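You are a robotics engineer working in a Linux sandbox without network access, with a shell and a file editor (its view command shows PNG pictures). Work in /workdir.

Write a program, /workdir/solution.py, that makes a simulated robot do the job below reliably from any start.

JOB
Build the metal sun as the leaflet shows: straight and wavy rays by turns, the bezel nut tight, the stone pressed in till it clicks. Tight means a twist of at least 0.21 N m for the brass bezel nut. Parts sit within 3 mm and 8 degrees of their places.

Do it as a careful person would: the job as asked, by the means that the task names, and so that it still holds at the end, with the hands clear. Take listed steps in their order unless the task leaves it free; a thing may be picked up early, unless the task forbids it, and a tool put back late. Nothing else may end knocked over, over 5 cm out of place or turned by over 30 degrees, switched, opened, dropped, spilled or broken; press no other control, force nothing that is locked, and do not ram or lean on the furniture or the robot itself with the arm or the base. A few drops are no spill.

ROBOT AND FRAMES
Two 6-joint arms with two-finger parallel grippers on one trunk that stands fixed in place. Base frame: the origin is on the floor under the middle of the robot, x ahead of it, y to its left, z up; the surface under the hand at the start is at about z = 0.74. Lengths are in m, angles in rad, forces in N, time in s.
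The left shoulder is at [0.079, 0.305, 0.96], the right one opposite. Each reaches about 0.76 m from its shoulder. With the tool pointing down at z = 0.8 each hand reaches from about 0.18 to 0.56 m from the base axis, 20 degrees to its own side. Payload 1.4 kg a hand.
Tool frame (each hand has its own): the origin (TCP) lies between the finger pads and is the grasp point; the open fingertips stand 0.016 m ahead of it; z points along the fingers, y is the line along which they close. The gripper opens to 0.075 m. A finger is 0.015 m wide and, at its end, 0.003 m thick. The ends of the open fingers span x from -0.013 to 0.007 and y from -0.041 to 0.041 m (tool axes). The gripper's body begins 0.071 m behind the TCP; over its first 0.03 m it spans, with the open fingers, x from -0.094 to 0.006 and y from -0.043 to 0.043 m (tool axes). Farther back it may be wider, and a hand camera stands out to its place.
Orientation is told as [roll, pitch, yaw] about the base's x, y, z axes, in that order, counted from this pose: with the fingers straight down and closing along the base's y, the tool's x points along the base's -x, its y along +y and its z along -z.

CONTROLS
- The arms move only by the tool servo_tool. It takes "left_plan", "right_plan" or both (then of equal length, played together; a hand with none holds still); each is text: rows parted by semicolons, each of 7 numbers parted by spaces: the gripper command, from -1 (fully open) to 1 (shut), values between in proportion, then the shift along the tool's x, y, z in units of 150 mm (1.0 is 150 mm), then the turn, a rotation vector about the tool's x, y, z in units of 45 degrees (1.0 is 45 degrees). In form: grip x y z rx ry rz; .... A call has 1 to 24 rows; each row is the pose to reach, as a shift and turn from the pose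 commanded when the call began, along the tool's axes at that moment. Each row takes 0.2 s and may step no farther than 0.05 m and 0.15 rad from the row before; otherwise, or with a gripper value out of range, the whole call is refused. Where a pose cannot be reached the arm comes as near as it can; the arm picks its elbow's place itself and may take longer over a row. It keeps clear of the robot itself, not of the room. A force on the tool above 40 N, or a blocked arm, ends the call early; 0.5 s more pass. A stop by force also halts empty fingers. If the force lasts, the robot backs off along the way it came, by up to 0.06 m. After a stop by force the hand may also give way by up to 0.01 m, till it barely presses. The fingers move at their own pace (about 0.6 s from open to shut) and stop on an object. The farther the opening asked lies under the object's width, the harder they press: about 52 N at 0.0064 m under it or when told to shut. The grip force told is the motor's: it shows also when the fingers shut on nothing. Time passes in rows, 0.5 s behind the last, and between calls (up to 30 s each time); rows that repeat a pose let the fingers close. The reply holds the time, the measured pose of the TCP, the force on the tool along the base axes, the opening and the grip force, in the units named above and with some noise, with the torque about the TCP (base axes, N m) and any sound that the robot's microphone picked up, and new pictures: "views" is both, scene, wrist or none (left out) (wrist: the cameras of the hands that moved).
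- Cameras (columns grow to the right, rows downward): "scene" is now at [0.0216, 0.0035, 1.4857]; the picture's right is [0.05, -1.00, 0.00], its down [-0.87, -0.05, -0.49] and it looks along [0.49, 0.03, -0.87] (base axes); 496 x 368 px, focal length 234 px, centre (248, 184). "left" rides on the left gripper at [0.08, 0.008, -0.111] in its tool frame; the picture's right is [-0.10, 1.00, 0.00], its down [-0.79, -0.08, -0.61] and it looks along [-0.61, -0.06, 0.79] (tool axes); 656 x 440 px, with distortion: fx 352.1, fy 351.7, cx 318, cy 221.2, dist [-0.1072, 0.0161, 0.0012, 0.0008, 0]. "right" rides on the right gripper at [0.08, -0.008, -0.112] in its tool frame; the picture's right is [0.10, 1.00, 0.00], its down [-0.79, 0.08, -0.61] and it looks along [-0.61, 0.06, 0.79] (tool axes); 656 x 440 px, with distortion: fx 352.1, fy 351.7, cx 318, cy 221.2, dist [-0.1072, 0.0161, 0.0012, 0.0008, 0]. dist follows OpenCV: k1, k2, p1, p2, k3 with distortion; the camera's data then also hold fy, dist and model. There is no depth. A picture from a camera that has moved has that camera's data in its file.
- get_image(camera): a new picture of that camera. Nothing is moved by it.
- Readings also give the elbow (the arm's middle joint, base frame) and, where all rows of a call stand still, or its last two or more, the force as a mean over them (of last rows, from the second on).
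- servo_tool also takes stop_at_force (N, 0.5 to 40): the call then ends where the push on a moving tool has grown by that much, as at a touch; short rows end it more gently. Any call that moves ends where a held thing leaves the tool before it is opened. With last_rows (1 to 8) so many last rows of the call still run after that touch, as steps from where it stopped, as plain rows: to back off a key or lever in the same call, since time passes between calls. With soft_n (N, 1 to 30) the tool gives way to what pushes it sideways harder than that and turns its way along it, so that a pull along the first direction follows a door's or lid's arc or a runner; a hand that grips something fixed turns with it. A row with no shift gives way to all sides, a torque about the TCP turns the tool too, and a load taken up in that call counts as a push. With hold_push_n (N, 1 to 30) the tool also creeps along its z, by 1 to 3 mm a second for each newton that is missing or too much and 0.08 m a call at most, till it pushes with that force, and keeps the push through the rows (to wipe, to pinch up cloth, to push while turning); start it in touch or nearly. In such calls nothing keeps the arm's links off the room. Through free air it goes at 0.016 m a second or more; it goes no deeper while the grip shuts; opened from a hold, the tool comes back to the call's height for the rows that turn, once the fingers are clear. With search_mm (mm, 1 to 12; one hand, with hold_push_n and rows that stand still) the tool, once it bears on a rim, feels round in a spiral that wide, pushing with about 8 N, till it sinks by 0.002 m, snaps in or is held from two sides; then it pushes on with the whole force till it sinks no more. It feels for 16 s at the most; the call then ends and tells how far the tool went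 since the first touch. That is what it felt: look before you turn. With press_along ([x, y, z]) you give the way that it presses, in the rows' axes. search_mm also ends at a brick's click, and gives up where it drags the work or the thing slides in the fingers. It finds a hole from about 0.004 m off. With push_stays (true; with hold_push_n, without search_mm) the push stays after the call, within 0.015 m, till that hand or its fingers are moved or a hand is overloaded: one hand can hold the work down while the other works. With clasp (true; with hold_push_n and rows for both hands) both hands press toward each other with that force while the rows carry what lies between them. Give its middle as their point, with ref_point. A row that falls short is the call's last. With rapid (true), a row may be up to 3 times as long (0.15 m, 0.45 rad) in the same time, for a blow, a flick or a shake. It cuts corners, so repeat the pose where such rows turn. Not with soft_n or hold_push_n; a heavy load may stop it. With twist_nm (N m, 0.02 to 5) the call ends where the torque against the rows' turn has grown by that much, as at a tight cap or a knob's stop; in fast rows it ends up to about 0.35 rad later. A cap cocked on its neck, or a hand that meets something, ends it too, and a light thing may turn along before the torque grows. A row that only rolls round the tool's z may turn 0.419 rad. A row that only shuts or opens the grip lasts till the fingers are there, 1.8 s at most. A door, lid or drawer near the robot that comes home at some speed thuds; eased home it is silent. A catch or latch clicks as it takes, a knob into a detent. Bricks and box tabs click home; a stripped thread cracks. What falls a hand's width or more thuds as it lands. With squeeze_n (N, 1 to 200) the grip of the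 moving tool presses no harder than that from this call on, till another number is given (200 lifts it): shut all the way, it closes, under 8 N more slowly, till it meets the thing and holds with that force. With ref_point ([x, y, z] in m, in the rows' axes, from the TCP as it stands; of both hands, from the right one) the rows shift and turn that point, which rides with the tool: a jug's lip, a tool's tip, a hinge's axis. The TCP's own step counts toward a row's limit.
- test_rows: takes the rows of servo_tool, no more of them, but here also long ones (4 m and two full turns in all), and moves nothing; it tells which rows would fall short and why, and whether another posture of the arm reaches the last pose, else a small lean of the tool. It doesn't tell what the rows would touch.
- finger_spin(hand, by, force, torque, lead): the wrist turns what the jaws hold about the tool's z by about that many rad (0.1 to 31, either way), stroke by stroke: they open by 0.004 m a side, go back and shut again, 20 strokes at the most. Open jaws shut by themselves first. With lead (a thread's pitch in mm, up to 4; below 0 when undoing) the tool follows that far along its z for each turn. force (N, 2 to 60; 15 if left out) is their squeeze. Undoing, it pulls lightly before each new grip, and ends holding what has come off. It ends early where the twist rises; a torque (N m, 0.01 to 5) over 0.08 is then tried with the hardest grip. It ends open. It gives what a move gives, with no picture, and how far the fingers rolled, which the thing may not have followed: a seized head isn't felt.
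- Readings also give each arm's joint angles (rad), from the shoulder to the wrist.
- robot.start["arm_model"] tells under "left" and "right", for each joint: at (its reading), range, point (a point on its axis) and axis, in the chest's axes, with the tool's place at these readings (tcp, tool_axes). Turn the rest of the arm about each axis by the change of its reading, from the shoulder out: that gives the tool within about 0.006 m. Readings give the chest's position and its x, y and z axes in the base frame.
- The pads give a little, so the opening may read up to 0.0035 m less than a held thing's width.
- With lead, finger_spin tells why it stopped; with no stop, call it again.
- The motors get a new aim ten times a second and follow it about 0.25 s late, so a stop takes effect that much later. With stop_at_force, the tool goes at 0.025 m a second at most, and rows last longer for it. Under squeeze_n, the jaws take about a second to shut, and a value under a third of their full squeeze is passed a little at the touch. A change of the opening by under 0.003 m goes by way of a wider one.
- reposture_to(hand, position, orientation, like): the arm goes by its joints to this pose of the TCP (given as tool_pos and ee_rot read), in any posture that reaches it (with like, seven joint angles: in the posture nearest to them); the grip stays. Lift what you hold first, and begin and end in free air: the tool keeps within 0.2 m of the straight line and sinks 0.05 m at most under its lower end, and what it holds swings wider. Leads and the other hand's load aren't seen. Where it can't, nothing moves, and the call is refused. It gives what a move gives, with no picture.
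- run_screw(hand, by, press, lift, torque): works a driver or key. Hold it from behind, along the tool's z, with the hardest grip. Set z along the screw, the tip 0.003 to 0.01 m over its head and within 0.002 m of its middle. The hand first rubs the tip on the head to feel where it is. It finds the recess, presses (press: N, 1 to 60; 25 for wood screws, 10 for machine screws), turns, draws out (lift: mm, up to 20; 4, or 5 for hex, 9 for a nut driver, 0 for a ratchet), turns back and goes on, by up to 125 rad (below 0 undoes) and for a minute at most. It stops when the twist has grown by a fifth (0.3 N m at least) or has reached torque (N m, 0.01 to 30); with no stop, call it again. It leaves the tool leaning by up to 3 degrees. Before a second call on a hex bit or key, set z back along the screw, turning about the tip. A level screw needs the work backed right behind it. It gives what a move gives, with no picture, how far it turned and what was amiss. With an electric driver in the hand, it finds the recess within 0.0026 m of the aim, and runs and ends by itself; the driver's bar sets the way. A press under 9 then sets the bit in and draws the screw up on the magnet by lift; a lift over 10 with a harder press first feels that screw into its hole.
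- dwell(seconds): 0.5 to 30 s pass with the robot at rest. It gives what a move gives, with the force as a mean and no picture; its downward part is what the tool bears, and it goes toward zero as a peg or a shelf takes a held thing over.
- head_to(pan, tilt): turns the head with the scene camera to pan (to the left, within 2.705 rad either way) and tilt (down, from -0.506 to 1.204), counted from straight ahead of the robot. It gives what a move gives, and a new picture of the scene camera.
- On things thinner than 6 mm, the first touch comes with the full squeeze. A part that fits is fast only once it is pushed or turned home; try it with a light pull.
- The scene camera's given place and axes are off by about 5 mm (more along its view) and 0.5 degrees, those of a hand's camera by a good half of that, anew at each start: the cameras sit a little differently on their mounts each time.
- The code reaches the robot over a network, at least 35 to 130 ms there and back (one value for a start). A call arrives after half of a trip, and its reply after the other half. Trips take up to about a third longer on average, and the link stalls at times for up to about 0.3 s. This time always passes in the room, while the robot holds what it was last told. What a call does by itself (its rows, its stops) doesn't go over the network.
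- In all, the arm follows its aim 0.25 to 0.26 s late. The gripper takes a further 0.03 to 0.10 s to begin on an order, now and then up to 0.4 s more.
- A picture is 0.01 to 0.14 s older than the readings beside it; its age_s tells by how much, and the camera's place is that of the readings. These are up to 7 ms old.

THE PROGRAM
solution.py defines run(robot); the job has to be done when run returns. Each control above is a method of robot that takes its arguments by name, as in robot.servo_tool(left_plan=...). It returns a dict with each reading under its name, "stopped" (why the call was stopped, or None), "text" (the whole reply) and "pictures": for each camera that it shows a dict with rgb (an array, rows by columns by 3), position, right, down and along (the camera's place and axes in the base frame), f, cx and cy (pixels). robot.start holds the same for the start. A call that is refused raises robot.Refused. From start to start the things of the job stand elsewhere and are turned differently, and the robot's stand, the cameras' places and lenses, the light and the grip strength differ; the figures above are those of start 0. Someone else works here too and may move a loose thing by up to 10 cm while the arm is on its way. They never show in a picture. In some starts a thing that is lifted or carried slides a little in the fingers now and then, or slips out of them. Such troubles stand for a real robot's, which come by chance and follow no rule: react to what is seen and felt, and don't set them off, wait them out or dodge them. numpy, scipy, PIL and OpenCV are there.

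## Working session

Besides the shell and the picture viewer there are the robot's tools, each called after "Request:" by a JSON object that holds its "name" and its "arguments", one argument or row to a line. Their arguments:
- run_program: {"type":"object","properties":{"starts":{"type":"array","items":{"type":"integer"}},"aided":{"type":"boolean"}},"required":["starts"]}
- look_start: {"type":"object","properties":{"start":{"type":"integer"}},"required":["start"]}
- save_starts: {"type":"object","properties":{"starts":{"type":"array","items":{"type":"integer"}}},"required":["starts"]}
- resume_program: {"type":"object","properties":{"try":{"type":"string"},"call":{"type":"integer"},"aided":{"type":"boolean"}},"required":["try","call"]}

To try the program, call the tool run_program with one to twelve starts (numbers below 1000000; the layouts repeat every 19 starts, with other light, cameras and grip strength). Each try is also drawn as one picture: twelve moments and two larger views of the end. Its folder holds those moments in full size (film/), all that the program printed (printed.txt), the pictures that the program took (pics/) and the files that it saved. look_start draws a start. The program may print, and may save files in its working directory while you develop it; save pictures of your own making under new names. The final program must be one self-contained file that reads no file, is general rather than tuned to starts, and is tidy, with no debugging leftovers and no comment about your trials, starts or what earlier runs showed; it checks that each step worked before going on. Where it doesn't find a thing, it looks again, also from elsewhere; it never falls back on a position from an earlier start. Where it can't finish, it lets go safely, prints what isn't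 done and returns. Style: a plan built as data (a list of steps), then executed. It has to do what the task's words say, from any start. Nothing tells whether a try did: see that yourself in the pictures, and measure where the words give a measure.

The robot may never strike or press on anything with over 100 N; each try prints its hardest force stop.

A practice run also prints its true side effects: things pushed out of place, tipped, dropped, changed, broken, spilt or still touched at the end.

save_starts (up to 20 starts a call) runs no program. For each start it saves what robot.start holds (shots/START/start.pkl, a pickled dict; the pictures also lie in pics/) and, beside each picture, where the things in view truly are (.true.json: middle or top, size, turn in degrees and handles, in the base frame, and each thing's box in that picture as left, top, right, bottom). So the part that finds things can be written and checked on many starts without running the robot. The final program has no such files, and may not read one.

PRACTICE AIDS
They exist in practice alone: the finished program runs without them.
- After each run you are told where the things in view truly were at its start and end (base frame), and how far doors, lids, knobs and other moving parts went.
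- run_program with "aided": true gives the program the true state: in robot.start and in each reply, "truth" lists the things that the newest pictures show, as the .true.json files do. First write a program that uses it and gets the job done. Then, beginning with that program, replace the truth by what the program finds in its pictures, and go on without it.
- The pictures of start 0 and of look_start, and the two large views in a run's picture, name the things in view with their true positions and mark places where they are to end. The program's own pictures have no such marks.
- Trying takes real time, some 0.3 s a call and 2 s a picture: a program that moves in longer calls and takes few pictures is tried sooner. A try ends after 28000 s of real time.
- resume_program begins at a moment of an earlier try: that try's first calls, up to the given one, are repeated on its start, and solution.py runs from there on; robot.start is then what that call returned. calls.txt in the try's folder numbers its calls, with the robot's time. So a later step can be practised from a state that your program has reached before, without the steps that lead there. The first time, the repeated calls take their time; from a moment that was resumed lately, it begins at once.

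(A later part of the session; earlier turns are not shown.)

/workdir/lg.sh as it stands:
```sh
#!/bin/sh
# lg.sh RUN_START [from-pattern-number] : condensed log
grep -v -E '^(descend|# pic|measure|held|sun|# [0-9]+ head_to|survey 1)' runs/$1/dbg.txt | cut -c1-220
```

```bash
cd /workdir && cat src/i_work.py
```

```text
# ---------------------------------------------------------------- the work

class Workshop:
    """What is known of the table, and the skills that change it."""

    def __init__(self, robot):
        self.robot, self.calibration = robot, Calibration()
        self.hands = [Hand(robot, side, self.calibration) for side in SIDES]
        self.parts = [Part(kind) for kind in ("hub", "plate", "nut", "stone") + RAYS * 5]
        self.hub = self.parts[0]
        self.offset = np.zeros(2)      # from the head camera's idea of a place to the hands'
        self.view = self.site = self.builder = self.inspector = None
        self.glances = 0
        self.twist = 0.0               # how tight the nut is (N m)
        self.ready = self.clicked = self.finished = False

    def loose(self, *kinds):
        return [p for p in self.parts[1:] if p.place is None and p.pose is not None and p.kind in (kinds or NAMES)]

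    def built(self):
        return [p for p in self.parts if p.place is not None]

    def has(self, kind, pocket=None):
        return any(p.kind == kind and pocket in (None, pocket_of(p.place)) for p in self.built())

    def router(self, *without):
        return Router(self.hands, self.view, [p for p in self.parts if p.pose is not None and p not in without])

    def use(self, hand):
        for other in self.hands:
            if other is not hand:
                other.park()
        return hand

    def park(self):
        self.use(None)

    def lose(self, part):
        part.pose = part.place = None
        self.calibration.forget(part)

    # ---- looking

    def look_at(self, xy, hand=None, turn=0.0, height=0.075):
        """Hold a hand's camera over a place; returns the hand and its picture."""
        hand = self.use(hand or min(self.hands, key=lambda h: norm(xy - h.arm.base)))
        outward, router = bearing(xy - hand.arm.base), self.router()
        for lean, short, yaw in itertools.product((0, 10, 20, 28, 35), (0, 0.02), (turn, 0)):
            tool = on_table(xy, outward + yaw, height + 0.016) @ shift(-short - lean * 2.4 * MM) @ pointing(0, lean * DEG)
            if router.room(hand, tool) > 0.08:
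                hand.opening = hand.FULL_OPENING
                hand.travel(tool)
                return hand, hand.look()
        raise Failure("a place on the table can't be looked at")

    def measure(self, hand, picture, part, xy, radius):
        """Measure a part where it should be; if it isn't there, it has to be sought anew."""
        if not measure(hand, picture, part, xy, radius, [p.xy for p in self.parts if p.pose is not None and p is not part]):
            self.lose(part)
            raise Failure("the %s isn't where it should be" % NAMES[part.kind])

    def identify(self, spot, wanted):
        """Look closely at a spot; if one of the wanted parts lies there, note its pose."""
        self.glances += 1
        hand, picture = self.look_at(spot.xy, turn=(0, 1.0, -1.0)[self.glances % 3])
        for kind in spot.kinds:
            part = next((p for p in wanted if p.kind == kind and p.pose is None), None)
            taken = [p.xy for p in self.parts if p.pose is not None]
            if part and measure(hand, picture, part, spot.xy, max(spot.size, 0.04), taken):
                return part
        return None

    def survey(self):
        """Check with the head camera that all lies where it's thought to; find what doesn't."""
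        self.park()
        reply = self.robot.head_to(pan=0.0, tilt=1.05)
        self.view = TableView(Picture(reply["pictures"]["scene"]), self.offset)
        spots, pairs = list(self.view.spots), []
        for part in self.loose() + [self.hub] * (self.hub.pose is not None):
            spot = min(self.view.spots, key=lambda s: norm(s.xy - part.xy) - s.size)
            if norm(spot.xy - part.xy) > max(0.022, spot.size - 0.03):
                self.lose(part)
            elif spot in spots:
                spots.remove(spot)
                pairs += [part.xy - spot.xy] if spot.size < 0.055 else []
        for spot in sorted(spots, key=lambda s: s.xy[1]) + self.view.spots:
            missing = [p for p in self.parts if p.pose is None]
            part = self.identify(spot, missing) if missing else None
            pairs += [part.xy - spot.xy] if part else []
        self.offset = self.offset + (np.median(pairs, axis=0) if len(pairs) > 2 else 0)
        self.view = TableView(Picture(reply["pictures"]["scene"]), self.offset)
        Hand.note("survey", len(self.view.spots), (self.offset * 1e3).round(1), [p.kind for p in self.parts if p.pose is None])
        missing = [NAMES[p.kind] for p in self.parts if p.pose is None]
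        if missing:
            raise Failure("not found: " + ", ".join(missing))

    def sun(self, without=None):
        """The hub and what is built into it, as one shape."""
        return Shape.joined([(self.hub.shape, np.eye(4))] + [(p.shape, p.place) for p in self.built() if p is not without])

    def note_sun(self, where):
        self.hub.pose = where
        for part in self.built():
            part.pose = where @ part.place

    def track_sun(self, picture, loosely=False):
        """Fit the hub with all that is built into it, from where it was last seen."""
        sun, guess = self.sun(), inv(picture.camera) @ levelled(self.hub.pose)
        spread = [0.004, 0.004, 0.002, 0.01, 0.01, 0.03 if loosely else 0.01]
        fit = picture.fit(sun, guess, spread, WIDE)
        for x, y in [(1, 0), (-1, 0), (0, 1), (0, -1)] if fit.share < 0.8 else []:
            fit = max(fit, picture.fit(sun, guess @ shift(0.005 * x, 0.005 * y), spread, WIDE), key=lambda f: f.score)
        for angle in np.r_[1:13, -12:0] * 3 * DEG if fit.share < 0.65 else []:
            fit = max(fit, picture.fit(sun, guess @ spin(angle), spread, WIDE), key=lambda f: f.score)
        Hand.note("sun", mmdeg(as_vector(inv(self.hub.pose) @ picture.camera @ fit.pose)), round(fit.share, 2), int(fit.score))
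        if fit.share < 0.55:
            raise Failure("the sun isn't where it was")
        self.note_sun(picture.camera @ fit.pose)
        return fit.pose

    def seating(self, picture, hub, part):
        """A built-in part's pose in the hub's frame as the picture shows it, and the share of its edges found."""
        behind = [(self.sun(without=part), hub)]
        if part.kind in RAYS:
            fit = picture.fit(part.shape, hub @ part.place, spread_of(part.kind, 0.002, 0.001, 0.02, 0.04), WIDE[2:], behind)
        else:
            spread = spread_of(part.kind, 0.001 if part.kind == "stone" else 1e-5, 0.003, 0.02, 0)
            fit = max((picture.fit(part.shape, hub @ shift(z=z * MM) @ part.place, spread, FINE * 2, behind)
                       for z in (-1, 0, 1)), key=lambda f: f.score)
        Hand.note("sits", part.kind, mmdeg(as_vector(inv(proper_place(part)) @ inv(hub) @ fit.pose)), round(fit.share, 2))
        return inv(hub) @ fit.pose, fit.share

    def inspect(self, hand, turn=0.0):
        """Measure the sun from above, and how each part sits in it; returns those that don't sit well."""
        self.inspector, picture = self.look_at(self.hub.xy, hand, turn)
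        hub, built, amiss = self.track_sun(picture, loosely=True), self.built(), []
        if built and all(p.kind in RAYS for p in built):
            rays = Shape.joined([(p.shape, p.place) for p in built])
            hub = picture.fit(self.hub.shape, hub, [0.002, 0.002, 0.001, 0.005, 0.005, 0.02], FINE, [(rays, hub)]).pose
        for part in built:
            place, share = self.seating(picture, hub, part)
            if share < (0.6 if part.kind in RAYS else 0.4) or not sits_well(part, place):
                amiss.append(part)
            elif part.kind in RAYS:
                part.place = place
        self.note_sun(picture.camera @ hub)
        return amiss

    # ---- handling loose parts

    def take(self, part, grasp, where):
        """Pick a part up, unless it's no longer as planned for; `where` is its pose, turned to suit the grasp."""
        hand, router = self.use(grasp.hand), self.router(part)
        gap = router.finger_gap(part.kind, where @ grasp.tool)
        hand.opening = min(WIDTHS[part.kind] + np.clip(gap + 0.008, 0.007, 0.018), hand.FULL_OPENING)
        hand.travel(shift(z=0.03) @ where @ grasp.tool)
        self.measure(hand, hand.look(), part, part.xy, 0.04)
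        planned, where = where, part.pose if part.kind in RAYS else pose(part.pose[:3, 3], where[:3, :3])
        change = as_vector(inv(planned) @ where)
        if norm(change[:2]) > 0.012 or abs(change[5]) > 0.15 or hand.room(where @ grasp.tool) < 0.02:
            return False
        hand.descend(where @ grasp.tool, within=1.3 * MM, tries=3)
        hand.grip(0)
        self.calibration.forget(part)
        Hand.note("take", hand.side[0], part.kind, int(grasp.lean / DEG), "B" * grasp.backward, hand.width)
        if abs(hand.width - WIDTHS[part.kind] + 0.0015) > 0.003:
            self.lose(part)
            raise Failure("the fingers didn't close on the " + NAMES[part.kind])
        hand.part, hand.held = part, inv(hand.tool) @ part.pose
        hand.held[1, 3] = (inv(grasp.tool) @ inv(where) @ part.pose)[1, 3]
        hand.move(shift(z=0.012) @ hand.tool, step=0.006)
        return True

    def holding_at(self, hand, where, tool):
        """The tool's pose that has the held part level at `where`; a round part keeps the tool's heading."""
        if hand.part.kind not in RAYS:
            where = where @ spin(yaw_of(inv(where) @ tool @ hand.held))
        return where @ inv(hand.held)

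    def carry_to(self, hand, tool):
        hand.follow(self.router(hand.part).carrying_way(hand, tool))

    def let_go(self, hand):
        hand.grip(hand.width + 0.011)
        hand.part = hand.held = None
        hand.move(shift(z=0.03) @ hand.tool, step=0.008)

    def put_down(self, hand, where, tool):
        """Set the held part on the table and look where it has come to lie."""
        part = hand.part
        self.carry_to(hand, shift(z=0.015) @ self.holding_at(hand, where, tool))
        hand.move(shift(z=-0.003) @ self.holding_at(hand, where, tool), step=0.004)
        part.pose = levelled(hand.tool @ hand.held)
        self.let_go(hand)
        self.measure(hand, hand.look(), part, part.xy, 0.025)

    def put_away(self, hand):
        """Set the held part down at the handiest free place."""
        kind, router = hand.part.kind, self.router(hand.part)
        places, cramped = router.free_places(kind, self.site[:2, 3])
        places = turns(kind, places)
        costs = router.costs(Grasp(hand, inv(hand.held), 0, False), kind, places) + cramped[:, None]
        costs += 10 * norm(places[..., :2, 3] - hand.tool[:2, 3])
        where = places[np.unravel_index(costs.argmin(), costs.shape)]
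        self.put_down(hand, where, where @ inv(hand.held))

    def recover(self):
        """Get the hands empty and clear of the table after a step has failed."""
        for hand in self.hands:
            if hand.part:
                hand.grip(0)
                if hand.width > 0.6 * WIDTHS[hand.part.kind]:
                    self.put_away(hand)
                else:
                    self.lose(hand.part)
            if hand.opening == 0:
                self.let_go(hand)

    def rake(self, part):
        """Draw a part that can't be grasped towards the robot with a fingertip."""
        hand, first, last = self.router(part).best_rake(part)
        self.measure(*self.look_at(part.xy, hand, height=0.055), part, part.xy, 0.04)
        hand, first, last = self.router(part).best_rake(part)
        Hand.note("rake", hand.side[0], part.kind, (first[:3, 3] * 1e3).round(), (last[:3, 3] * 1e3).round(), np.arccos(-first[2, 2]) / DEG)
        self.use(hand).opening = 0
        hand.travel(shift(z=0.025) @ first)
        hand.descend(shift(z=0.003) @ first, drop=0.015, within=2.5 * MM, tries=2)
        self.calibration.forget(part)
        hand.move(first, last, step=0.006)
        back = (first - last)[:2, 3]
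        hand.move(shift(*(0.01 * back / norm(back)), 0.02) @ last, step=0.008)
        near = part.xy - 0.6 * back
        self.measure(*self.look_at(near, hand), part, near, 0.05)

    def fetch(self, part, target, aside=False):
        """Get a part into a hand that can set it on the target, or with aside only out of the site.

        Returns that hand and the planned pose of its tool.
        """
        for _ in range(10):
            router = self.router(part)
            cost, grasp, here, there, final = router.next_move(
                part, router.goal(part.kind, target, self.builder), self.site[:2, 3], aside)
            if np.isinf(cost):
                self.rake(part)
                continue
            if final and part is not self.hub and self.inspector is not grasp.hand:
                self.inspect(grasp.hand)
            if not self.take(part, grasp, here):
                continue
            if final:
                return grasp.hand, there @ grasp.tool
            self.put_down(grasp.hand, there, there @ grasp.tool)
            if aside:
                return None
        raise Failure("the %s can't be brought to its place" % NAMES[part.kind])

    # ---- building

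    def line_up(self, hand, place, tool, clear):
        """Hold the part `clear` above its place in the sun, as the camera sees both; returns its height."""
        points = np.array([(-0.014, 0, 0), (0, 0, 0)]) * (hand.part.kind in RAYS)
        self.carry_to(hand, shift(z=clear + 0.008) @ self.holding_at(hand, self.hub.pose @ place, tool))
        for attempt in range(8):
            picture = hand.look()
            measure_held(hand, picture)
            self.track_sun(picture)
            miss = inv(self.hub.pose @ place) @ hand.tool @ hand.held
            Hand.note("MISS", mmdeg(as_vector(miss)))
            sideways = (carry(miss, points) - points)[:, :2] * [0.5 if hand.part.kind in RAYS else 1, 1]
            if attempt and norm(sideways).max() < (0.6 + attempt / 15) * MM:
                break
            hand.descend(shift(z=clear) @ self.holding_at(hand, self.hub.pose @ place, tool), within=0.6 * MM)
        return miss[2, 3]

    def set_in(self, hand, place, tool, clear):
        """Lower the held part into its place; if it comes to rest too high, try a little to the side."""
        for x, y in (0, 0), (0, 0), (0.5, 0.9), (0.5, -0.9), (-0.8, 0), (0.5, 1.7), (0.5, -1.7):
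            height, start = self.line_up(hand, place @ shift(x * MM, y * MM), tool, clear), hand.tool[2, 3]
            hand.sink(height + 0.005)
            Hand.note("SUNK", x, y, round(height * 1e3, 1), round((start - hand.tool[2, 3]) * 1e3, 1), hand.reply[hand.side + "_force"])
            if start - hand.tool[2, 3] > height - 0.0025:
                return
            hand.move(shift(z=start + 0.004 - hand.tool[2, 3]) @ hand.tool, step=0.005)
        raise Failure("the %s doesn't go into its place" % NAMES[hand.part.kind])

    def confirm(self, hand, part, place):
        """Let go, and check that the part sits in its place."""
        self.let_go(hand)
        part.place = place
        self.check(hand)

    def check(self, hand):
        """Look the sun over; what doesn't sit well in three views counts as loose again, unless it's shut in."""
        amiss = self.built()
        for turn in 0, 1.0, -1.0:
            amiss = [p for p in self.inspect(hand, turn) if p in amiss] if amiss else []
        top = max(p.place[2, 3] for p in self.built())
        for part in amiss:
            if part.place[2, 3] > top - 0.004 and not self.clicked:
                self.lose(part)
        if amiss:
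            raise Failure("not seated: " + ", ".join(NAMES[p.kind] for p in amiss))

    def prepare(self):
        """Choose where to build, bring everything within reach, clear the site and set the hub there."""
        for _ in range(8):
            far = [p for p in self.loose() + [self.hub] if np.isinf(self.router(p).taking_cost(p.kind, p.pose))]
            if not far:
                break
            self.rake(min(far, key=lambda p: p.xy[0]))
        if self.site is None:
            self.site, self.builder = self.router(*self.parts).choose_site(self.hub, self.loose())
            Hand.note("site", self.builder.side, self.site[:2, 3])
        self.clear_site()
        if norm(self.hub.xy - self.site[:2, 3]) > 0.008:
            hand, tool = self.fetch(self.hub, self.site)
            self.put_down(hand, self.site, tool)
        for turn in 1.0, -1.0, 0:
            self.measure(*self.look_at(self.hub.xy, self.builder, turn), self.hub, self.hub.xy, 0.02)
        self.site, self.inspector, self.ready = on_table(self.hub.xy, yaw_of(self.site)), self.builder, True

    def clear_site(self):
        while True:
            inside = [p for p in self.loose() if in_site(p, self.site[:2, 3])]
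            if not inside:
                return
            part = min(inside, key=lambda p: self.router(p).taking_cost(p.kind, p.pose))
            self.fetch(part, self.site @ PLACES.get(part.kind, seat(0)), aside=True)

    def add_ray(self, kind, pocket):
        self.clear_site()
        target = levelled(self.hub.pose) @ seat(pocket)

        def effort(part):
            router = self.router(part)
            finish = router.goal(kind, target, self.builder)
            return min([4.0] + [router.costs(g, kind, part.pose) + finish(g)[0] for g in Grasp.all(self.hands, kind)]) \
                + norm(part.xy - self.hub.xy)

        part = min(self.loose(kind), key=effort)
        hand, tool = self.fetch(part, target)
        self.set_in(hand, seat(pocket) @ shift(0.4 * MM), tool, 0.0095)
        self.confirm(hand, part, seat(pocket))

    def add_plate(self):
        part, = self.loose("plate")
        self.clear_site()
        hand, tool = self.fetch(part, levelled(self.hub.pose) @ PLACES["plate"])
        self.set_in(hand, PLACES["plate"], tool, 0.025)
        self.confirm(hand, part, PLACES["plate"])

    def over_stud(self, height, turn):
        """The builder's tool upright on the stud's axis, its fingertips this high over the table."""
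        outward = bearing(self.hub.xy - self.builder.arm.base)
        return on_table(self.hub.xy, outward + turn, height + 0.016) @ pointing()

    def start_nut(self):
        """Set the nut on the stud and turn it till a light pull shows that the thread has caught."""
        nut, = self.loose("nut")
        hand, _ = self.fetch(nut, levelled(self.hub.pose) @ PLACES["nut"])
        for _ in range(4):
            hand.sink(self.line_up(hand, PLACES["nut"], self.over_stud(0, STROKE / 2), 0.012) - THREAD + 0.003)
            hand.screw(self.hub.xy, STROKE)
            hand.exert(0)
            low = hand.tool[2, 3]
            hand.exert(-6)
            rise = hand.tool[2, 3] - low
            hand.exert(0)
            Hand.note("PULL", round(rise * 1e3, 1), hand.reply[hand.side + "_force"])
            if rise < 0.0025:
                nut.place = shift(z=THREAD - PITCH * STROKE / (2 * np.pi)) @ PLACES["nut"]
                return self.let_go(hand)
        raise Failure("the nut doesn't catch on the stud")

    def grip_nut(self, nut, turn):
        """Measure how high the nut stands on the stud, and close the builder's fingers on it."""
        hand = self.use(self.builder)
        hand.opening = WIDTHS["nut"] + 0.018
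        hand.travel(self.over_stud(nut.place[2, 3] + 0.018, turn), 0.04)
        picture = hand.look()
        place, share = self.seating(picture, self.track_sun(picture, loosely=True), nut)
        if share < 0.4:
            self.lose(nut)
            raise Failure("the nut isn't on the stud")
        nut.place = shift(z=place[2, 3])
        hand.descend(self.over_stud(place[2, 3] + 0.0045, turn), within=1.2 * MM, tries=3)
        hand.grip(0)
        if abs(hand.width - WIDTHS["nut"] + 0.0015) > 0.003:
            raise Failure("the fingers didn't close on the nut")
        return hand

    def tighten_nut(self):
        """Run the nut down stroke by stroke, then tighten it with a push that keeps the sun from spinning."""
        nut, idle, resisted = self.parts[2], [0.05], False
        for _ in range(24):
            hand = self.grip_nut(nut, STROKE / 2)
            gap = nut.place[2, 3] - PLACES["nut"][2, 3]
            if gap < (2.5 if resisted else 0.6) * MM:
                hand.exert(HOLD_DOWN)
                felt = []
                for twist in np.arange(0.45, 1.5, 0.06):
                    felt.append(hand.exert(HOLD_DOWN, twist) - np.median(idle))
                    if len(felt) > 2 and np.mean(felt[-3:]) > 1.6 * TIGHT:
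                        break
                self.twist = max(np.convolve(felt, np.ones(3) / 3, "valid"))
                Hand.note("TWIST", np.round(felt, 2), np.round(idle, 2), hand.q[5])
                resisted = True
            else:
                idle.append(hand.screw(self.hub.xy, STROKE))
                resisted = bool(hand.reply["stopped"])
                nut.place = shift(z=-PITCH * STROKE / (2 * np.pi) * (not resisted)) @ nut.place
            hand.exert(0)
            hand.grip(WIDTHS["nut"] + 0.018)
            if self.twist > 1.25 * TIGHT:
                nut.place = PLACES["nut"]
                return self.let_go(hand)
        raise Failure("the nut doesn't get tight")

    def add_stone(self):
        stone, = self.loose("stone")
        hand, tool = self.fetch(stone, levelled(self.hub.pose) @ PLACES["stone"])
        height, hand.heard = self.line_up(hand, PLACES["stone"], tool, 0.008), ""
        hand.sink(height - 0.001)
        hand.exert(6)
        hand.exert(0)
        self.clicked = hand.heard_click()
        self.confirm(hand, stone, PLACES["stone"])

    def press_stone(self):
        """Press on the stone's top with shut fingertips, harder and harder, till it clicks."""
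        hand, top = self.use(self.builder), PLACES["stone"][2, 3] + 0.015
        hand.opening, hand.heard = 0, ""
        hand.travel(self.over_stud(top + 0.02, 0))
        self.track_sun(hand.look(), loosely=True)
        hand.descend(self.over_stud(top + 0.007, 0), within=0.8 * MM)
        hand.sink(0.007)
        for push in range(4, 25, 4):
            hand.exert(push)
            Hand.note("  press", push, hand.reply[hand.side + "_force"])
            if hand.heard_click():
                break
        hand.exert(0)
        self.clicked = hand.heard_click()
        self.let_go(hand)
        if not self.clicked:
            self.check(hand)
            raise Failure("the stone hasn't clicked")

    def last_look(self):
        self.check(self.builder)
        self.finished = True


TIGHT, HOLD_DOWN = 0.21, 12.0                       # N m, N
THREAD, PITCH, STROKE = 7 * MM, 1.25 * MM, 2.85     # the nut's travel, and the turn of one stroke
PLACES = {"plate": shift(z=7.7 * MM), "nut": shift(z=20.7 * MM), "stone": shift(z=33 * MM)}


def pocket_of(place):
    return round(yaw_of(place) * 5 / np.pi) % 10


def proper_place(part):
    return seat(pocket_of(part.place)) if part.kind in RAYS else PLACES[part.kind]


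def sits_well(part, place):
    miss = as_vector(inv(proper_place(part)) @ place)
    return norm(miss[:2]) < 2.6 * MM and miss[2] < 2.5 * MM and norm(miss[3:]) < 6 * DEG
```

```bash
cd /workdir && ls runs | tail -20; sh lg.sh 018_start5 | head -120
```

```text
012_start14
012_start3
012_start8
013_start3
014_start3
015_start3
016_start3
017_start13
018_start1
018_start10
018_start11
018_start12
018_start15
018_start16
018_start2
018_start4
018_start5
018_start6
018_start7
018_start9
===== set the hub where it can be worked on 0
rake r straight [ 631. -184.  756.] [ 555. -199.  756.] 19.999999999999993
site right [ 0.42 -0.31]
take r hub 33  0.007
===== put a straight ray into pocket 1 59
take r straight 12  0.0175
MISS [-2.9  1.5 16.9  0.5  0.   0.6]
MISS [-1.3 -2.3  8.5 -0.1  0.2 -0.4]
MISS [-0.6  0.6  8.6 -0.2  0.1 -0.2]
SUNK 0 0 8.6 8.9 [1.5, -1.5, 4.1]
sits straight [ 0.4  0.1 -0.1 -0.   0.3 -0.3] 0.96
===== put a straight ray into pocket 3 83
take r straight 0 B 0.0173
MISS [-3.7  1.4 17.7  1.7 -0.6 -0.6]
MISS [-1.5  1.7  9.8  0.3 -2.1  0.1]
MISS [-0.   0.6  8.5 -0.6  0.3 -0.3]
SUNK 0 0 8.5 5.8 [-1.9, -1.0, 6.8]
MISS [ 0.8  3.  16.3  2.2 -1.6  0.1]
MISS [-0.8  0.1 11.1 -0.5 -2.9 -0.2]
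SUNK 0 0 11.1 0.9 [-1.9, -0.2, 14.1]
MISS [-1.1  1.8 16.1  0.2 -1.8 -0. ]
MISS [ 0.4  1.1 11.6  0.3  0.2  0.1]
MISS [-1.3  1.6 11.4 -0.   0.1  0.1]
MISS [ 0.3 -0.4 11.2  0.  -0.1 -0. ]
SUNK 0.5 0.9 11.2 1.0 [-4.6, -0.7, 19.8]
MISS [-1.   2.8 11.   0.8 -1.2  0.2]
MISS [-0.8  2.4  7.1  0.2 -0.3 -0.1]
MISS [ 0.6  0.6  7.3  0.2 -0.2 -0.1]
SUNK 0.5 -0.9 7.3 2.9 [-2.0, -0.6, 6.7]
MISS [-4.8  1.6 12.5 -2.2  3.5  0.3]
MISS [-3.6  0.5  9.8 -2.1  1.7 -0.2]
MISS [-0.5 -0.1  9.2 -0.5  0.1 -0. ]
SUNK -0.8 0 9.2 7.6 [-0.9, -0.5, 4.5]
sits straight [ 0.5  0.  -0.2 -0.1  0.5 -0.6] 0.98
sits straight [ 2.1 -1.1  0.2  0.3  0.  -0.3] 0.55
sits straight [ 0.5 -0.1 -0.2 -0.1  0.3 -0.4] 0.75
sits straight [-1.4 -1.2 -0.1  0.1 -0.5 -0.9] 0.67
===== put a straight ray into pocket 5 167
take r straight 0 B 0.0175
MISS [-1.5  2.9 17.6  1.   0.6 -0.6]
MISS [-4.4  2.   7.5  0.4 -1.   0.1]
MISS [ 0.5  0.5  8.3  0.4  0.  -0.1]
SUNK 0 0 8.3 6.2 [0.0, -0.8, 5.9]
sits straight [ 0.7  0.1 -0.1 -0.1  0.1 -0.5] 0.95
sits straight [-1.7 -1.3 -0.5  0.5 -0.3 -1.1] 0.54
sits straight [ 0.2 -0.5  0.4 -0.5 -0.1 -0.9] 0.81
sits straight [ 0.6 -0.1 -0.1 -0.1 -0.  -0.4] 0.7
sits straight [-1.4 -1.4 -0.2  0.3 -0.8 -0.6] 0.67
sits straight [ 3.  -1.5  0.8 -0.4  0.9  0.1] 0.95
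===== put a straight ray into pocket 7 194
take l straight 0  0.0175
take r straight 0  0.0173
MISS [ 3.3  1.6 15.8  0.4 -0.  -0.4]
MISS [ 2.4 -0.1  9.2  0.1 -0.1 -0.5]
MISS [ 1.  -0.3  9.1 -0.  -0.1 -0.1]
SUNK 0 0 9.1 8.3 [-1.2, -0.9, 7.2]
sits straight [ 0.7  0.1 -0.1 -0.1 -0.1 -0.4] 0.97
sits straight [-1.7 -1.2 -0.6  0.6 -0.5 -1.2] 0.53
sits straight [ 0.2 -0.5  0.8 -0.7 -0.2 -0.8] 0.82
sits straight [ 0.8  0.1 -0.   0.4  0.2  0.3] 0.95
sits straight [ 0.6 -0.1 -0.1 -0.1 -0.3 -0.5] 0.78
sits straight [-1.3 -1.3 -0.2  0.5 -1.1 -0.7] 0.68
sits straight [ 3.  -1.4  1.2 -0.3  0.6  0.2] 0.93
sits straight [0.9 0.  0.  0.2 0.2 0.1] 0.98
===== put a straight ray into pocket 9 231
take l straight 0  0.0175
take r straight 0  0.0175
MISS [ 3.1 -3.2 13.1  0.3 -0.5 -0.8]
MISS [ 1.5 -2.2  9.8  0.5 -0.3 -0.2]
MISS [ 0.2 -0.8  8.6 -0.5 -0.1 -0.1]
MISS [-0.4 -0.   8.7 -0.6  0.  -0.1]
SUNK 0 0 8.7 9.0 [-2.2, -0.1, 3.5]
sits straight [ 0.8  0.1 -0.3 -0.1  0.  -0.5] 0.97
sits straight [-1.7 -1.  -0.6  0.8 -0.8 -1.2] 0.5
sits straight [ 0.3 -0.5  1.2 -0.9 -0.3 -0.8] 0.8
sits straight [ 0.2 -0.1 -0.1  0.  -0.   0. ] 0.87
sits straight [ 0.7  0.1 -0.1  0.4  0.4  0.3] 0.93
sits straight [ 0.7 -0.  -0.3 -0.2 -0.2 -0.4] 0.75
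sits straight [-1.2 -1.  -0.3  0.6 -1.2 -1. ] 0.63
sits straight [ 2.8 -1.3  1.5 -0.5  0.8  0.1] 0.93
sits straight [-0.1 -0.  -0.1  0.4  0.1 -0.1] 0.97
sits straight [0.8 0.  0.1 0.2 0.5 0.2] 1.0
===== put a wavy ray into pocket 2 273
survey 9 [-4.1 -7.3] []
take r wavy 0  0.0195
MISS [-1.4 -0.5 17.5 -0.5  0.4  0.6]
MISS [-2.3 -1.3  9.1 -0.  -0.1 -0.6]
MISS [ 0.5  0.2  9.7 -0.2 -0.  -0.2]
SUNK 0 0 9.7 10.6 [0.0, -0.3, 5.3]
sits straight [ 0.8 -0.  -0.4 -0.2  0.  -0.5] 0.97
sits wavy [ 0.7  0.1  0.1 -0.1 -0.1 -0.8] 0.98
sits straight [-1.7 -1.1 -0.7  0.9 -0.8 -1.2] 0.51
sits straight [ 0.2 -0.5  1.5 -1.  -0.4 -1. ] 0.82
sits straight [ 0.2 -0.  -0.2  0.2  0.1 -0.1] 0.92
sits straight [0.6 0.  0.1 0.4 0.6 0.3] 0.94
sits straight [ 0.7 -0.  -0.4 -0.2 -0.2 -0.6] 0.73
sits wavy [ 0.7 -0.1 -0.1 -0.1  0.2 -0.3] 0.95
sits straight [-1.2 -0.9 -0.5  0.7 -1.2 -1.2] 0.63
sits straight [ 1.9 -1.1  1.9 -0.6  0.2  0.4] 0.87
sits straight [-0.1 -0.  -0.2  0.5  0.1 -0.1] 0.98
sits straight [ 0.9 -0.1  0.2  0.2  0.6  0.3] 1.0
===== put a wavy ray into pocket 4 295
survey 8 [-4.8 -7.5] []
take r wavy 0  0.0195
MISS [ 0.6  1.1 17.9  0.4  0.7 -1.3]
MISS [-1.2  1.2  8.7 -0.1 -0.1 -0.2]
MISS [ 0.4 -0.5  9.2  0.1 -0.1  0.3]
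SUNK 0 0 9.2 9.8 [-0.6, 1.4, 6.7]
sits straight [ 0.7 -0.  -0.5 -0.2  0.2 -0.4] 0.96
sits wavy [ 0.7  0.1 -0.1 -0.2  0.1 -0.5] 0.93
sits straight [-1.8 -1.  -0.9  1.  -0.8 -1.2] 0.5
sits straight [ 2.5 -0.5  2.  -0.5  0.2 -0.2] 0.88
sits wavy [ 0.8  0.1 -0.3  0.1  0.2  0.4] 0.98
sits straight [ 0.2 -0.  -0.3  0.3  0.1 -0. ] 0.89
sits straight [0.7 0.1 0.2 0.5 0.7 0.5] 0.95
sits straight [ 0.7 -0.1 -0.5 -0.3  0.  -0.4] 0.72
sits wavy [ 0.7  0.  -0.2 -0.2  0.3 -0.5] 0.97
sits straight [-1.3 -0.9 -0.6  0.9 -1.2 -1.2] 0.62
sits straight [ 2.9 -1.   1.9 -0.1  1.3 -0. ] 0.94
sits wavy [ 0.7  0.1 -0.2  0.2  0.1  0.4] 0.93
```

```bash
cd /workdir && cat lib.py pv.py replay.py ta.py; ls runs/018_start5 runs/018_start5/pics | head -30
```

```text
import pickle,glob,time,numpy as np
np.set_printoptions(suppress=True,linewidth=200,precision=3)
for _f in sorted(glob.glob('/workdir/src/[a-z]_*.py')): exec(compile(open(_f).read(),_f,'exec'))
def save(ims,fn,cols=4):
    h=max(i.shape[0] for i in ims); w=max(i.shape[1] for i in ims)
    W=np.zeros((h*((len(ims)+cols-1)//cols),w*cols,3),np.uint8)
    for k,i in enumerate(ims):
        if i.ndim==2: i=np.dstack([i]*3)
        W[(k//cols)*h:(k//cols)*h+i.shape[0],(k%cols)*w:(k%cols)*w+i.shape[1]]=np.clip(i,0,255)
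    cv2.imwrite(fn,W[...,::-1])
def draw(p,items,s=2,pad=15,crop=True,size=None):
    U=[p.project(carry(M,sh.points[sh.edges_seen(inv(M)[:3,3])])) for sh,M in items]; uv=np.concatenate(U)
    x0,y0=np.maximum(uv.min(0)-pad,0).astype(int); x1,y1=np.minimum(uv.max(0)+pad,p.rgb.shape[1::-1]).astype(int)
    if not crop or x1<=x0 or y1<=y0: x0=y0=0; y1,x1=p.rgb.shape[:2]
    if size: s=size/max(x1-x0,y1-y0)
    im=cv2.resize(p.rgb[y0:y1,x0:x1],None,fx=s,fy=s,interpolation=cv2.INTER_CUBIC)
    for u,col in zip(U,[(255,0,255),(0,255,255),(0,255,0),(0,0,255)]*9):
        for a,b in (u[p.shows(u)]-[x0,y0]+.5)*s-.5: cv2.circle(im,(int(round(a)),int(round(b))),0,col,-1)
    return im
KIND={'sun hub':'hub','straight brass ray':'straight','wavy copper ray':'wavy','copper face plate':'plate','brass bezel nut':'nut','turquoise centre stone':'stone'}
def true_pose(t):
    k=KIND[t['name']]; off={'straight':(.0282,0),'wavy':(.0232,.0015)}.get(k,(0,0))
    return on_table(t['centre'][:2],t['yaw']*DEG,t['foot_top_z'][0]-.74)@shift(-off[0],-off[1])
def read_tool(r,h): return pose(r[h+'_tool_pos'],Rotation.from_euler('xyz',r[h+'_ee_rot']).as_matrix()@DOWN)
def mmdeg(v): return np.r_[v[:3]*1e3,v[3:]/DEG].round(1)
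def replay_pic(run,i,L=None):
    """Picture of call i with a nominal camera, the last reply, and the side"""
    L=L or pickle.load(open(f'runs/{run}/log.pkl','rb')); side,data=list(L[i][2]['pictures'].items())[0]
    r=next(l[2] for l in L[i::-1] if 'left_tool_pos' in l[2]); p=Picture(data)
    if side!='scene': p.hide(jaws(r[side+'_gripper_width']),inv(Hand.MOUNTS[side]),6)
    return p,r,side
import sys
from lib import *
# pv.py scale cols RUN:callno ...
sc=float(sys.argv[1]); cols=int(sys.argv[2]); ims=[]; cache={}
for a in sys.argv[3:]:
    if ':' in a: run,a=a.split(':')
    if run not in cache: cache[run]=pickle.load(open(sorted(glob.glob(f'runs/{run.replace("_","_start")}'))[-1]+'/log.pkl','rb'))
    L=cache[run]
    im=cv2.resize(list(L[int(a)][2]['pictures'].values())[0]['rgb'],None,fx=sc,fy=sc,interpolation=cv2.INTER_AREA if sc<1 else cv2.INTER_CUBIC); cv2.putText(im,run+':'+a,(3,14),0,.5,(255,0,255),1); ims.append(im)
save(ims,'v/a.png',cols)
import pickle,os,sys,numpy as np
class Stop(BaseException): pass
def replay(run,upto,hook=None):
    """runs the try's own solution.py on its log, stopping when call `upto`+1 is asked for; returns namespace, shop"""
    L=pickle.load(open(f'/workdir/runs/{run}/log.pkl','rb')); ns={'__name__':'sol'}; cwd=os.getcwd(); os.chdir('/tmp')
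    sys.modules['sol']=type(sys)('sol'); ns=sys.modules['sol'].__dict__
    exec(compile(open(f'/workdir/runs/{run}/solution.py').read(),'sol','exec'),ns)
    class Fake:
        start=L[0][2]; i=0
        class Refused(Exception): pass
        def __getattr__(s,name):
            def f(**k):
                if hook: hook(Fake.i,ns,box[0])
                Fake.i+=1
                if Fake.i>upto: raise Stop
                assert L[Fake.i][0]==name,(Fake.i,name); return L[Fake.i][2]
            return f
    box=[]; W=ns['Workshop']; old=W.__init__
    def init(s,r): old(s,r); box.append(s)
    W.__init__=init; ns['Spy'].save=lambda s:None
    look=ns['Hand'].look
    def lk(h): ns['LAST']=(h,look(h)); return ns['LAST'][1]
    ns['Hand'].look=lk
    try: ns['run'](Fake())
    except Stop: pass
    os.chdir(cwd); return ns,box[0]
from lib import *
L=pickle.load(open('runs/018_start9/log.pkl','rb'))
for i in range(430,612):
    n,k,r=L[i]
    if n=='get_image' and i>436: print(i,[(t['name'][-5:],t['foot_top_z'],t['yaw'],t['tilt']) for t in r['truth'] if 'nut' in t['name'] or 'plate' in t['name'] or 'hub' in t['name']],[(t['foot_top_z'],t['tilt']) for t in r['truth'] if 'ray' in t['name'] and (t['tilt'] or t['foot_top_z'][1]>.7515)])
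L=pickle.load(open('runs/018_start2/log.pkl','rb'))
for i in range(660,678):
    n,k,r=L[i]
    if n=='servo_tool': print(i,r['left_tool_pos'],r['left_force'],r['left_moment'],r['left_gripper_width'],r['left_gripper_force'],r.get('heard',''))
    else: print(i,[(t['name'][-5:],t['foot_top_z'],t['yaw'],t['tilt']) for t in r['truth'] if 'nut' in t['name'] or 'stone' in t['name'] or 'hub' in t['name']])
for s in 1,4,7,10,12,16:
    L=pickle.load(open(f'runs/018_start{s}/log.pkl','rb')); side='left' if s in(12,16) else 'right'
    j=[i for i,l in enumerate(L) if l[2].get('heard')][0]
    print(s,[(L[i][2].get(side+'_force',[0,0,0])[2],L[i][2].get(side+'_gripper_width'),L[i][2].get('heard','')) for i in range(j-3,j+2)],[[(t['foot_top_z']) for t in l[2].get('truth',[]) if 'stone' in t['name'] or 'nut' in t['name']] for l in L[j-12:] if l[0]=='get_image'])
runs/018_start5:
calls.txt
dbg.txt
film
film.png
log.pkl
pics
printed.txt
solution.py
states.pkl

runs/018_start5/pics:
000_left.json
000_left.png
000_right.json
000_right.png
000_scene.json
000_scene.png
004_scene.json
004_scene.png
006_right.json
006_right.png
009_right.json
009_right.png
011_right.json
011_right.png
014_right.json
014_right.png
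017_right.json
017_right.png
```

```bash
cd /workdir && sed -n '/pocket 3 83/,/pocket 5 167/p' runs/018_start5/dbg.txt | cut -c1-160; python - <<'E'
from lib import *
L=pickle.load(open('runs/018_start5/log.pkl','rb'))
for i in range(75,200):
    n,k,r=L[i]
    if n=='get_image': print(i,[(t['name'][:5],t['centre'][:2],t['foot_top_z'],t['yaw'],t['tilt']) for t in r['truth'] if np.hypot(t['centre'][0]-.42,t['centre'][1]+.31)<.1])
E
```

```text
===== put a straight ray into pocket 3 83
# 85 head_to None {}
survey 13 [-2.5 -7. ] []
# pic 88
measure r straight [ 359.1 -101.7  739.2   -0.    -0.  -109. ] 0.87 1
descend [-0.1 -0.4 -0.4  0.1 -0.1  0.2] [ 0.  0. -1.  1.  0.  1.]
take r straight 0 B 0.0173
# pic 94
held straight [ 1.   0.6  0.7  1.9 -1.2 -0.1] 0.74 359
sun [-0.   3.5 -1.6  0.1  0.2  0.3] 0.98 739
MISS [-3.7  1.4 17.7  1.7 -0.6 -0.6]
descend [-3.  -1.9 -1.  -0.2  0.3 -0.2] [ 1.  1. -4.  0. -1. -0.]
descend [-0.9 -0.8 -0.8 -0.   0.2 -0.1] [ 1.  0. -4.  0. -1. -0.]
descend [-0.9 -1.  -0.6 -0.3  0.   0.2] [ 1.  0. -5.  0. -3.  1.]
descend [-0.9 -0.8 -0.4  0.   0.1 -0.1] [ 2.  0. -6.  1. -3.  1.]
descend [-2.  -1.1 -1.3 -0.1  0.5  0.1] [ 3. -1. -6. -1. -3.  1.]
# pic 100
held straight [ 0.9  0.1  1.1 -0.1 -2.2  0.2] 0.69 350
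sun [-0.   1.2 -0.5 -0.   0.1  0.2] 0.98 647
MISS [-1.5  1.7  9.8  0.3 -2.1  0.1]
descend [ 0.9  0.8 -0.4  0.  -0.2  0. ] [ 2. -1. -5. -1. -3.  1.]
descend [-0.2  0.7 -0.4  0.   0.1  0.2] [ 2. -2. -5. -1. -3.  2.]
descend [-0.1 -0.4 -0.5 -0.1 -0.1 -0.3] [ 2. -2. -5. -0. -4.  1.]
# pic 104
held straight [-0.1 -0.1 -0.1 -0.7  0.2 -0. ] 0.74 364
sun [ 0.3 -0.6  0.4 -0.  -0.1  0. ] 0.98 630
MISS [-0.   0.6  8.5 -0.6  0.3 -0.3]
SUNK 0 0 8.5 5.8 [-1.9, -1.0, 6.8]
# pic 108
held straight [ 0.5  0.2  0.   1.4 -1.6  0.1] 0.67 365
sun [-1.  -1.5 -0.1 -0.1 -0.3 -0. ] 0.97 685
MISS [ 0.8  3.  16.3  2.2 -1.6  0.1]
descend [-0.4 -0.   0.8  0.1 -0.  -0. ] [ 2. -1. -5. -0. -3.  1.]
# pic 110
held straight [ 1.1  0.1  0.5 -0.4 -2.7  0.2] 0.61 307
sun [ 0.5  1.8 -0.3 -0.   0.1  0.3] 0.95 691
MISS [-0.8  0.1 11.1 -0.5 -2.9 -0.2]
SUNK 0 0 11.1 0.9 [-1.9, -0.2, 14.1]
# pic 114
held straight [ 1.2  0.2  1.  -0.2 -1.7  0.1] 0.67 327
sun [-0.   0.   0.   0.  -0.   0.2] 0.94 719
MISS [-1.1  1.8 16.1  0.2 -1.8 -0. ]
descend [-0.1 -0.   2.1  0.2  0.1  0. ] [ 3.  0. -5. -5. -2.  1.]
descend [-0.9 -0.1  1.8  0.2 -0.   0.1] [ 3.  3. -6. -5. -1.  2.]
descend [ 0.1 -0.7  2.  -0.1  0.1 -0.2] [  3.   4.  -5. -10.  -2.   2.]
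descend [ 1.1  0.1  2.1  0.2 -0.2  0. ] [  4.   6.  -4. -11.  -1.   2.]
descend [-0.4  0.3  2.3  0.3  0.1  0. ] [  4.   7.  -3. -15.   1.   3.]
# pic 120
held straight [-0.4 -0.1 -0.2 -0.   0.4 -0. ] 0.68 343
sun [ 0.5 -0.8 -0.1 -0.1 -0.2 -0.1] 0.94 651
MISS [ 0.4  1.1 11.6  0.3  0.2  0.1]
descend [ 3.4  0.7  1.9 -0.  -0.8 -0. ] [  4.   8.  -3. -13.   0.   2.]
descend [ 0.8  0.4  1.7 -0.1 -0.1 -0. ] [  4.   9.  -2. -14.  -0.   2.]
descend [ 0.6 -0.2  2.  -0.  -0.3  0.1] [  4.  12.  -2. -15.  -1.   2.]
descend [ 0.3 -0.2  1.4 -0.  -0.2 -0. ] [  4.  13.  -2. -15.  -1.   2.]
descend [-2.7 -1.3  1.4  0.1  0.6  0. ] [  5.  14.  -2. -23.  -0.   3.]
# pic 126
held straight [-0.2 -0.1 -0.3 -0.4  0.2 -0. ] 0.65 347
sun [-1.1  0.1 -0.8 -0.   0.2 -0.1] 0.94 671
MISS [-1.3  1.6 11.4 -0.   0.1  0.1]
descend [ 0.6  0.1  2.5 -0.1 -0.4 -0.1] [  5.  18.  -3. -23.  -1.   3.]
descend [ 2.4  1.   2.3  0.1 -0.7 -0.1] [  4.  21.  -3. -21.  -1.   2.]
descend [-3.1  0.8  1.8 -0.1  0.5  0.4] [  3.  24.  -3. -29.  -1.   3.]
descend [ 3.   0.4  2.3  0.1 -0.8  0.1] [  4.  27.  -3. -25.  -1.   3.]
descend [ 0.9  1.   1.9  0.3 -0.1  0. ] [  4.  27.  -2. -27.   1.   4.]
# pic 132
held straight [-0.2 -0.  -0.1  0.1  0.2 -0. ] 0.67 347
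sun [ 0.7  0.4  0.   0.1 -0.   0. ] 0.94 665
MISS [ 0.3 -0.4 11.2  0.  -0.1 -0. ]
SUNK 0.5 0.9 11.2 1.0 [-4.6, -0.7, 19.8]
# pic 136
held straight [-0.5 -0.2 -3.7  0.6 -1.5  0.1] 0.67 334
sun [ 0.1 -0.7  1.1 -0.   0.  -0.1] 0.94 698
MISS [-1.   2.8 11.   0.8 -1.2  0.2]
descend [-0.  -1.  -2.3 -0.  -0.1 -0.2] [  4.  26.  -3. -22.   1.   3.]
descend [ 0.  -0.3 -2.1  0.2  0.4  0.1] [  5.  21.  -0. -22.   2.   4.]
descend [-0.3 -1.3 -2.4 -0.2  0.4  0. ] [  6.  15.   1. -23.   2.   5.]
descend [ 0.7 -0.9 -2.1 -0.1 -0.  -0.4] [  6.  12.   2. -22.   1.   3.]
descend [-2.   0.2 -2.1 -0.2  0.1  0.1] [  5.  12.  -1. -19.   0.   3.]
# pic 142
held straight [-0.4 -0.  -0.5  0.1 -0.4 -0.1] 0.65 336
sun [ 0.6  0.4 -0.2 -0.  -0.1  0.1] 0.95 654
MISS [-0.8  2.4  7.1  0.2 -0.3 -0.1]
descend [ 0.   0.1 -2.4 -0.1  0.  -0.1] [  5.   9.  -1. -17.  -0.   2.]
descend [-1.   0.3 -2.2  0.   0.1  0.1] [  5.   8.  -2. -15.   0.   3.]
descend [ 0.3  0.8 -2.2  0.2 -0.4  0.1] [ 5.  7. -5. -5.  1.  3.]
descend [-0.6  0.7 -2.4 -0.1  0.1  0. ] [ 4.  4. -5. -4.  0.  3.]
descend [-1.3  0.3 -2.2 -0.   0.2 -0.1] [ 4.  3. -5. -3.  0.  2.]
# pic 148
held straight [ 0.   0.1 -0.1  0.1 -0.1 -0. ] 0.61 326
sun [-1.  -0.  -0.1 -0.   0.1 -0. ] 0.96 660
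MISS [ 0.6  0.6  7.3  0.2 -0.2 -0.1]
SUNK 0.5 -0.9 7.3 2.9 [-2.0, -0.6, 6.7]
# pic 152
held straight [-4.  -1.  -3.5 -2.4  3.  -0.1] 0.68 306
sun [-0.6 -1.6 -0.1  0.1  0.  -0.2] 0.95 780
MISS [-4.8  1.6 12.5 -2.2  3.5  0.3]
descend [-0.3  0.2 -1.   0.1 -0.1  0.1] [ 4.  2. -6. -0.  1.  2.]
# pic 154
held straight [-1.6 -0.3  1.7 -2.1  1.8 -0.1] 0.87 332
sun [ 1.3  1.9  0.3 -0.  -0.1  0.2] 0.97 692
MISS [-3.6  0.5  9.8 -2.1  1.7 -0.2]
descend [ 0.8  0.7 -1.4 -0.1  0.1  0.1] [ 3. -1. -4. -0.  0.  2.]
descend [-0.7 -0.1 -1.3 -0.1 -0.1  0. ] [ 3. -1. -6.  3. -0.  2.]
descend [-0.5 -0.8 -1.1 -0.2  0.3  0.1] [ 3. -2. -5.  2. -1.  2.]
descend [ 0.2 -0.8  0.3 -0.1 -0.1 -0.2] [ 4. -2. -6.  3. -1.  2.]
descend [ 0.1 -0.   0.  -0.1 -0.   0.1] [ 3. -2. -5.  3. -2.  2.]
# pic 160
held straight [-0.4 -0.1 -0.3 -0.5 -0.  -0. ] 0.91 336
sun [ 0.2 -0.1  0.1 -0.  -0.   0.1] 0.97 663
MISS [-0.5 -0.1  9.2 -0.5  0.1 -0. ]
SUNK -0.8 0 9.2 7.6 [-0.9, -0.5, 4.5]
# pic 165
sun [ 0.1 -3.3  1.5  0.3 -0.2 -0.3] 0.88 1667
sits straight [ 0.5  0.  -0.2 -0.1  0.5 -0.6] 0.98
sits straight [ 2.1 -1.1  0.2  0.3  0.  -0.3] 0.55
# pic 167
sun [ 1.7  1.  -0.2 -0.1 -0.1  0.1] 0.88 1541
sits straight [ 0.5 -0.1 -0.2 -0.1  0.3 -0.4] 0.75
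sits straight [-1.4 -1.2 -0.1  0.1 -0.5 -0.9] 0.67
===== put a straight ray into pocket 5 167
76 [('sun h', [0.419, -0.31], [0.74, 0.769], -128.0, 0), ('strai', [0.492, -0.291], [0.748, 0.759], 16.0, 1)]
78 [('sun h', [0.419, -0.31], [0.74, 0.769], -128.0, 0), ('strai', [0.492, -0.288], [0.748, 0.759], 16.0, 1)]
83 [('sun h', [0.419, -0.31], [0.74, 0.769], -127.0, 0), ('strai', [0.492, -0.289], [0.74, 0.751], 16.0, 0)]
88 [('sun h', [0.419, -0.31], [0.74, 0.769], -127.0, 0), ('strai', [0.492, -0.289], [0.74, 0.751], 16.0, 0)]
94 [('sun h', [0.419, -0.31], [0.74, 0.769], -127.0, 0), ('strai', [0.421, -0.238], [0.756, 0.768], 88.0, 1), ('strai', [0.492, -0.289], [0.74, 0.751], 16.0, 0)]
100 [('sun h', [0.419, -0.31], [0.74, 0.769], -128.0, 0), ('strai', [0.42, -0.237], [0.746, 0.759], 88.0, 2), ('strai', [0.492, -0.289], [0.74, 0.751], 16.0, 0)]
104 [('sun h', [0.419, -0.31], [0.74, 0.769], -128.0, 0), ('strai', [0.421, -0.235], [0.742, 0.759], 88.0, 4), ('strai', [0.492, -0.289], [0.74, 0.751], 16.0, 0)]
108 [('sun h', [0.419, -0.31], [0.74, 0.769], -127.0, 0), ('strai', [0.418, -0.235], [0.753, 0.765], 89.0, 1), ('strai', [0.492, -0.289], [0.74, 0.751], 16.0, 0)]
110 [('sun h', [0.419, -0.31], [0.74, 0.769], -127.0, 0), ('strai', [0.421, -0.238], [0.745, 0.76], 88.0, 4), ('strai', [0.492, -0.289], [0.74, 0.751], 16.0, 0)]
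114 [('sun h', [0.419, -0.31], [0.74, 0.769], -127.0, 0), ('strai', [0.419, -0.239], [0.746, 0.765], 88.0, 5), ('strai', [0.492, -0.289], [0.74, 0.751], 16.0, 0)]
120 [('sun h', [0.419, -0.31], [0.74, 0.769], -127.0, 0), ('strai', [0.419, -0.237], [0.74, 0.761], 88.0, 7), ('strai', [0.492, -0.289], [0.74, 0.751], 16.0, 0)]
126 [('sun h', [0.419, -0.31], [0.74, 0.769], -127.0, 0), ('strai', [0.419, -0.238], [0.74, 0.761], 88.0, 6), ('strai', [0.492, -0.289], [0.74, 0.751], 16.0, 0)]
132 [('sun h', [0.419, -0.31], [0.74, 0.769], -127.0, 0), ('strai', [0.421, -0.237], [0.741, 0.76], 88.0, 6), ('strai', [0.492, -0.289], [0.74, 0.751], 16.0, 0)]
136 [('sun h', [0.419, -0.31], [0.74, 0.769], -127.0, 0), ('strai', [0.419, -0.237], [0.743, 0.764], 88.0, 7), ('strai', [0.492, -0.289], [0.74, 0.751], 16.0, 0)]
142 [('sun h', [0.419, -0.31], [0.74, 0.769], -127.0, 0), ('strai', [0.42, -0.237], [0.74, 0.761], 88.0, 7), ('strai', [0.492, -0.289], [0.74, 0.751], 16.0, 0)]
148 [('sun h', [0.419, -0.31], [0.74, 0.769], -127.0, 0), ('strai', [0.422, -0.236], [0.74, 0.761], 88.0, 7), ('strai', [0.492, -0.289], [0.74, 0.751], 16.0, 0)]
152 [('sun h', [0.419, -0.31], [0.74, 0.769], -127.0, 0), ('strai', [0.418, -0.238], [0.75, 0.769], 89.0, 5), ('strai', [0.492, -0.289], [0.74, 0.751], 16.0, 0)]
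154 [('sun h', [0.419, -0.31], [0.74, 0.769], -127.0, 0), ('strai', [0.42, -0.236], [0.751, 0.763], 88.0, 1), ('strai', [0.492, -0.289], [0.74, 0.751], 16.0, 0)]
160 [('sun h', [0.419, -0.31], [0.74, 0.769], -127.0, 0), ('strai', [0.42, -0.232], [0.751, 0.763], 89.0, 2), ('strai', [0.492, -0.289], [0.74, 0.751], 16.0, 0)]
165 [('sun h', [0.419, -0.31], [0.74, 0.769], -127.0, 0), ('strai', [0.422, -0.233], [0.738, 0.757], 87.0, 15), ('strai', [0.492, -0.289], [0.74, 0.751], 16.0, 0)]
167 [('sun h', [0.419, -0.31], [0.74, 0.769], -127.0, 0), ('strai', [0.422, -0.233], [0.738, 0.757], 87.0, 15), ('strai', [0.492, -0.289], [0.74, 0.751], 16.0, 0)]
172 [('sun h', [0.419, -0.31], [0.74, 0.769], -127.0, 0), ('strai', [0.422, -0.233], [0.738, 0.757], 87.0, 15), ('strai', [0.492, -0.289], [0.74, 0.751], 16.0, 0)]
178 [('sun h', [0.419, -0.31], [0.74, 0.769], -127.0, 0), ('strai', [0.422, -0.233], [0.738, 0.757], 87.0, 15), ('strai', [0.492, -0.289], [0.74, 0.751], 16.0, 0), ('strai', [0.347, -0.288], [0.756, 0.768], 160.0, 1)]
184 [('sun h', [0.419, -0.31], [0.74, 0.769], -127.0, 0), ('strai', [0.422, -0.233], [0.738, 0.757], 87.0, 15), ('strai', [0.492, -0.289], [0.74, 0.751], 16.0, 0), ('strai', [0.347, -0.287], [0.749, 0.76], 161.0, 0)]
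187 [('sun h', [0.419, -0.31], [0.74, 0.769], -127.0, 0), ('strai', [0.422, -0.233], [0.738, 0.757], 87.0, 15), ('strai', [0.492, -0.289], [0.74, 0.751], 16.0, 0), ('strai', [0.343, -0.284], [0.749, 0.761], 161.0, 1)]
192 [('sun h', [0.419, -0.31], [0.74, 0.769], -127.0, 0), ('strai', [0.422, -0.233], [0.738, 0.757], 87.0, 15), ('strai', [0.492, -0.289], [0.74, 0.751], 16.0, 0), ('strai', [0.345, -0.284], [0.74, 0.756], 160.0, 4)]
194 [('sun h', [0.419, -0.31], [0.74, 0.769], -127.0, 0), ('strai', [0.422, -0.233], [0.738, 0.757], 87.0, 15), ('strai', [0.492, -0.289], [0.74, 0.751], 16.0, 0), ('strai', [0.345, -0.284], [0.74, 0.756], 160.0, 4)]
198 [('sun h', [0.419, -0.31], [0.74, 0.769], -127.0, 0), ('strai', [0.422, -0.233], [0.738, 0.757], 87.0, 15), ('strai', [0.492, -0.289], [0.74, 0.751], 16.0, 0), ('strai', [0.345, -0.284], [0.74, 0.756], 160.0, 4)]
```

```bash
cd /workdir && python pv.py 1 2 018_5:94 104 120 165
```

```text
(no output)
```

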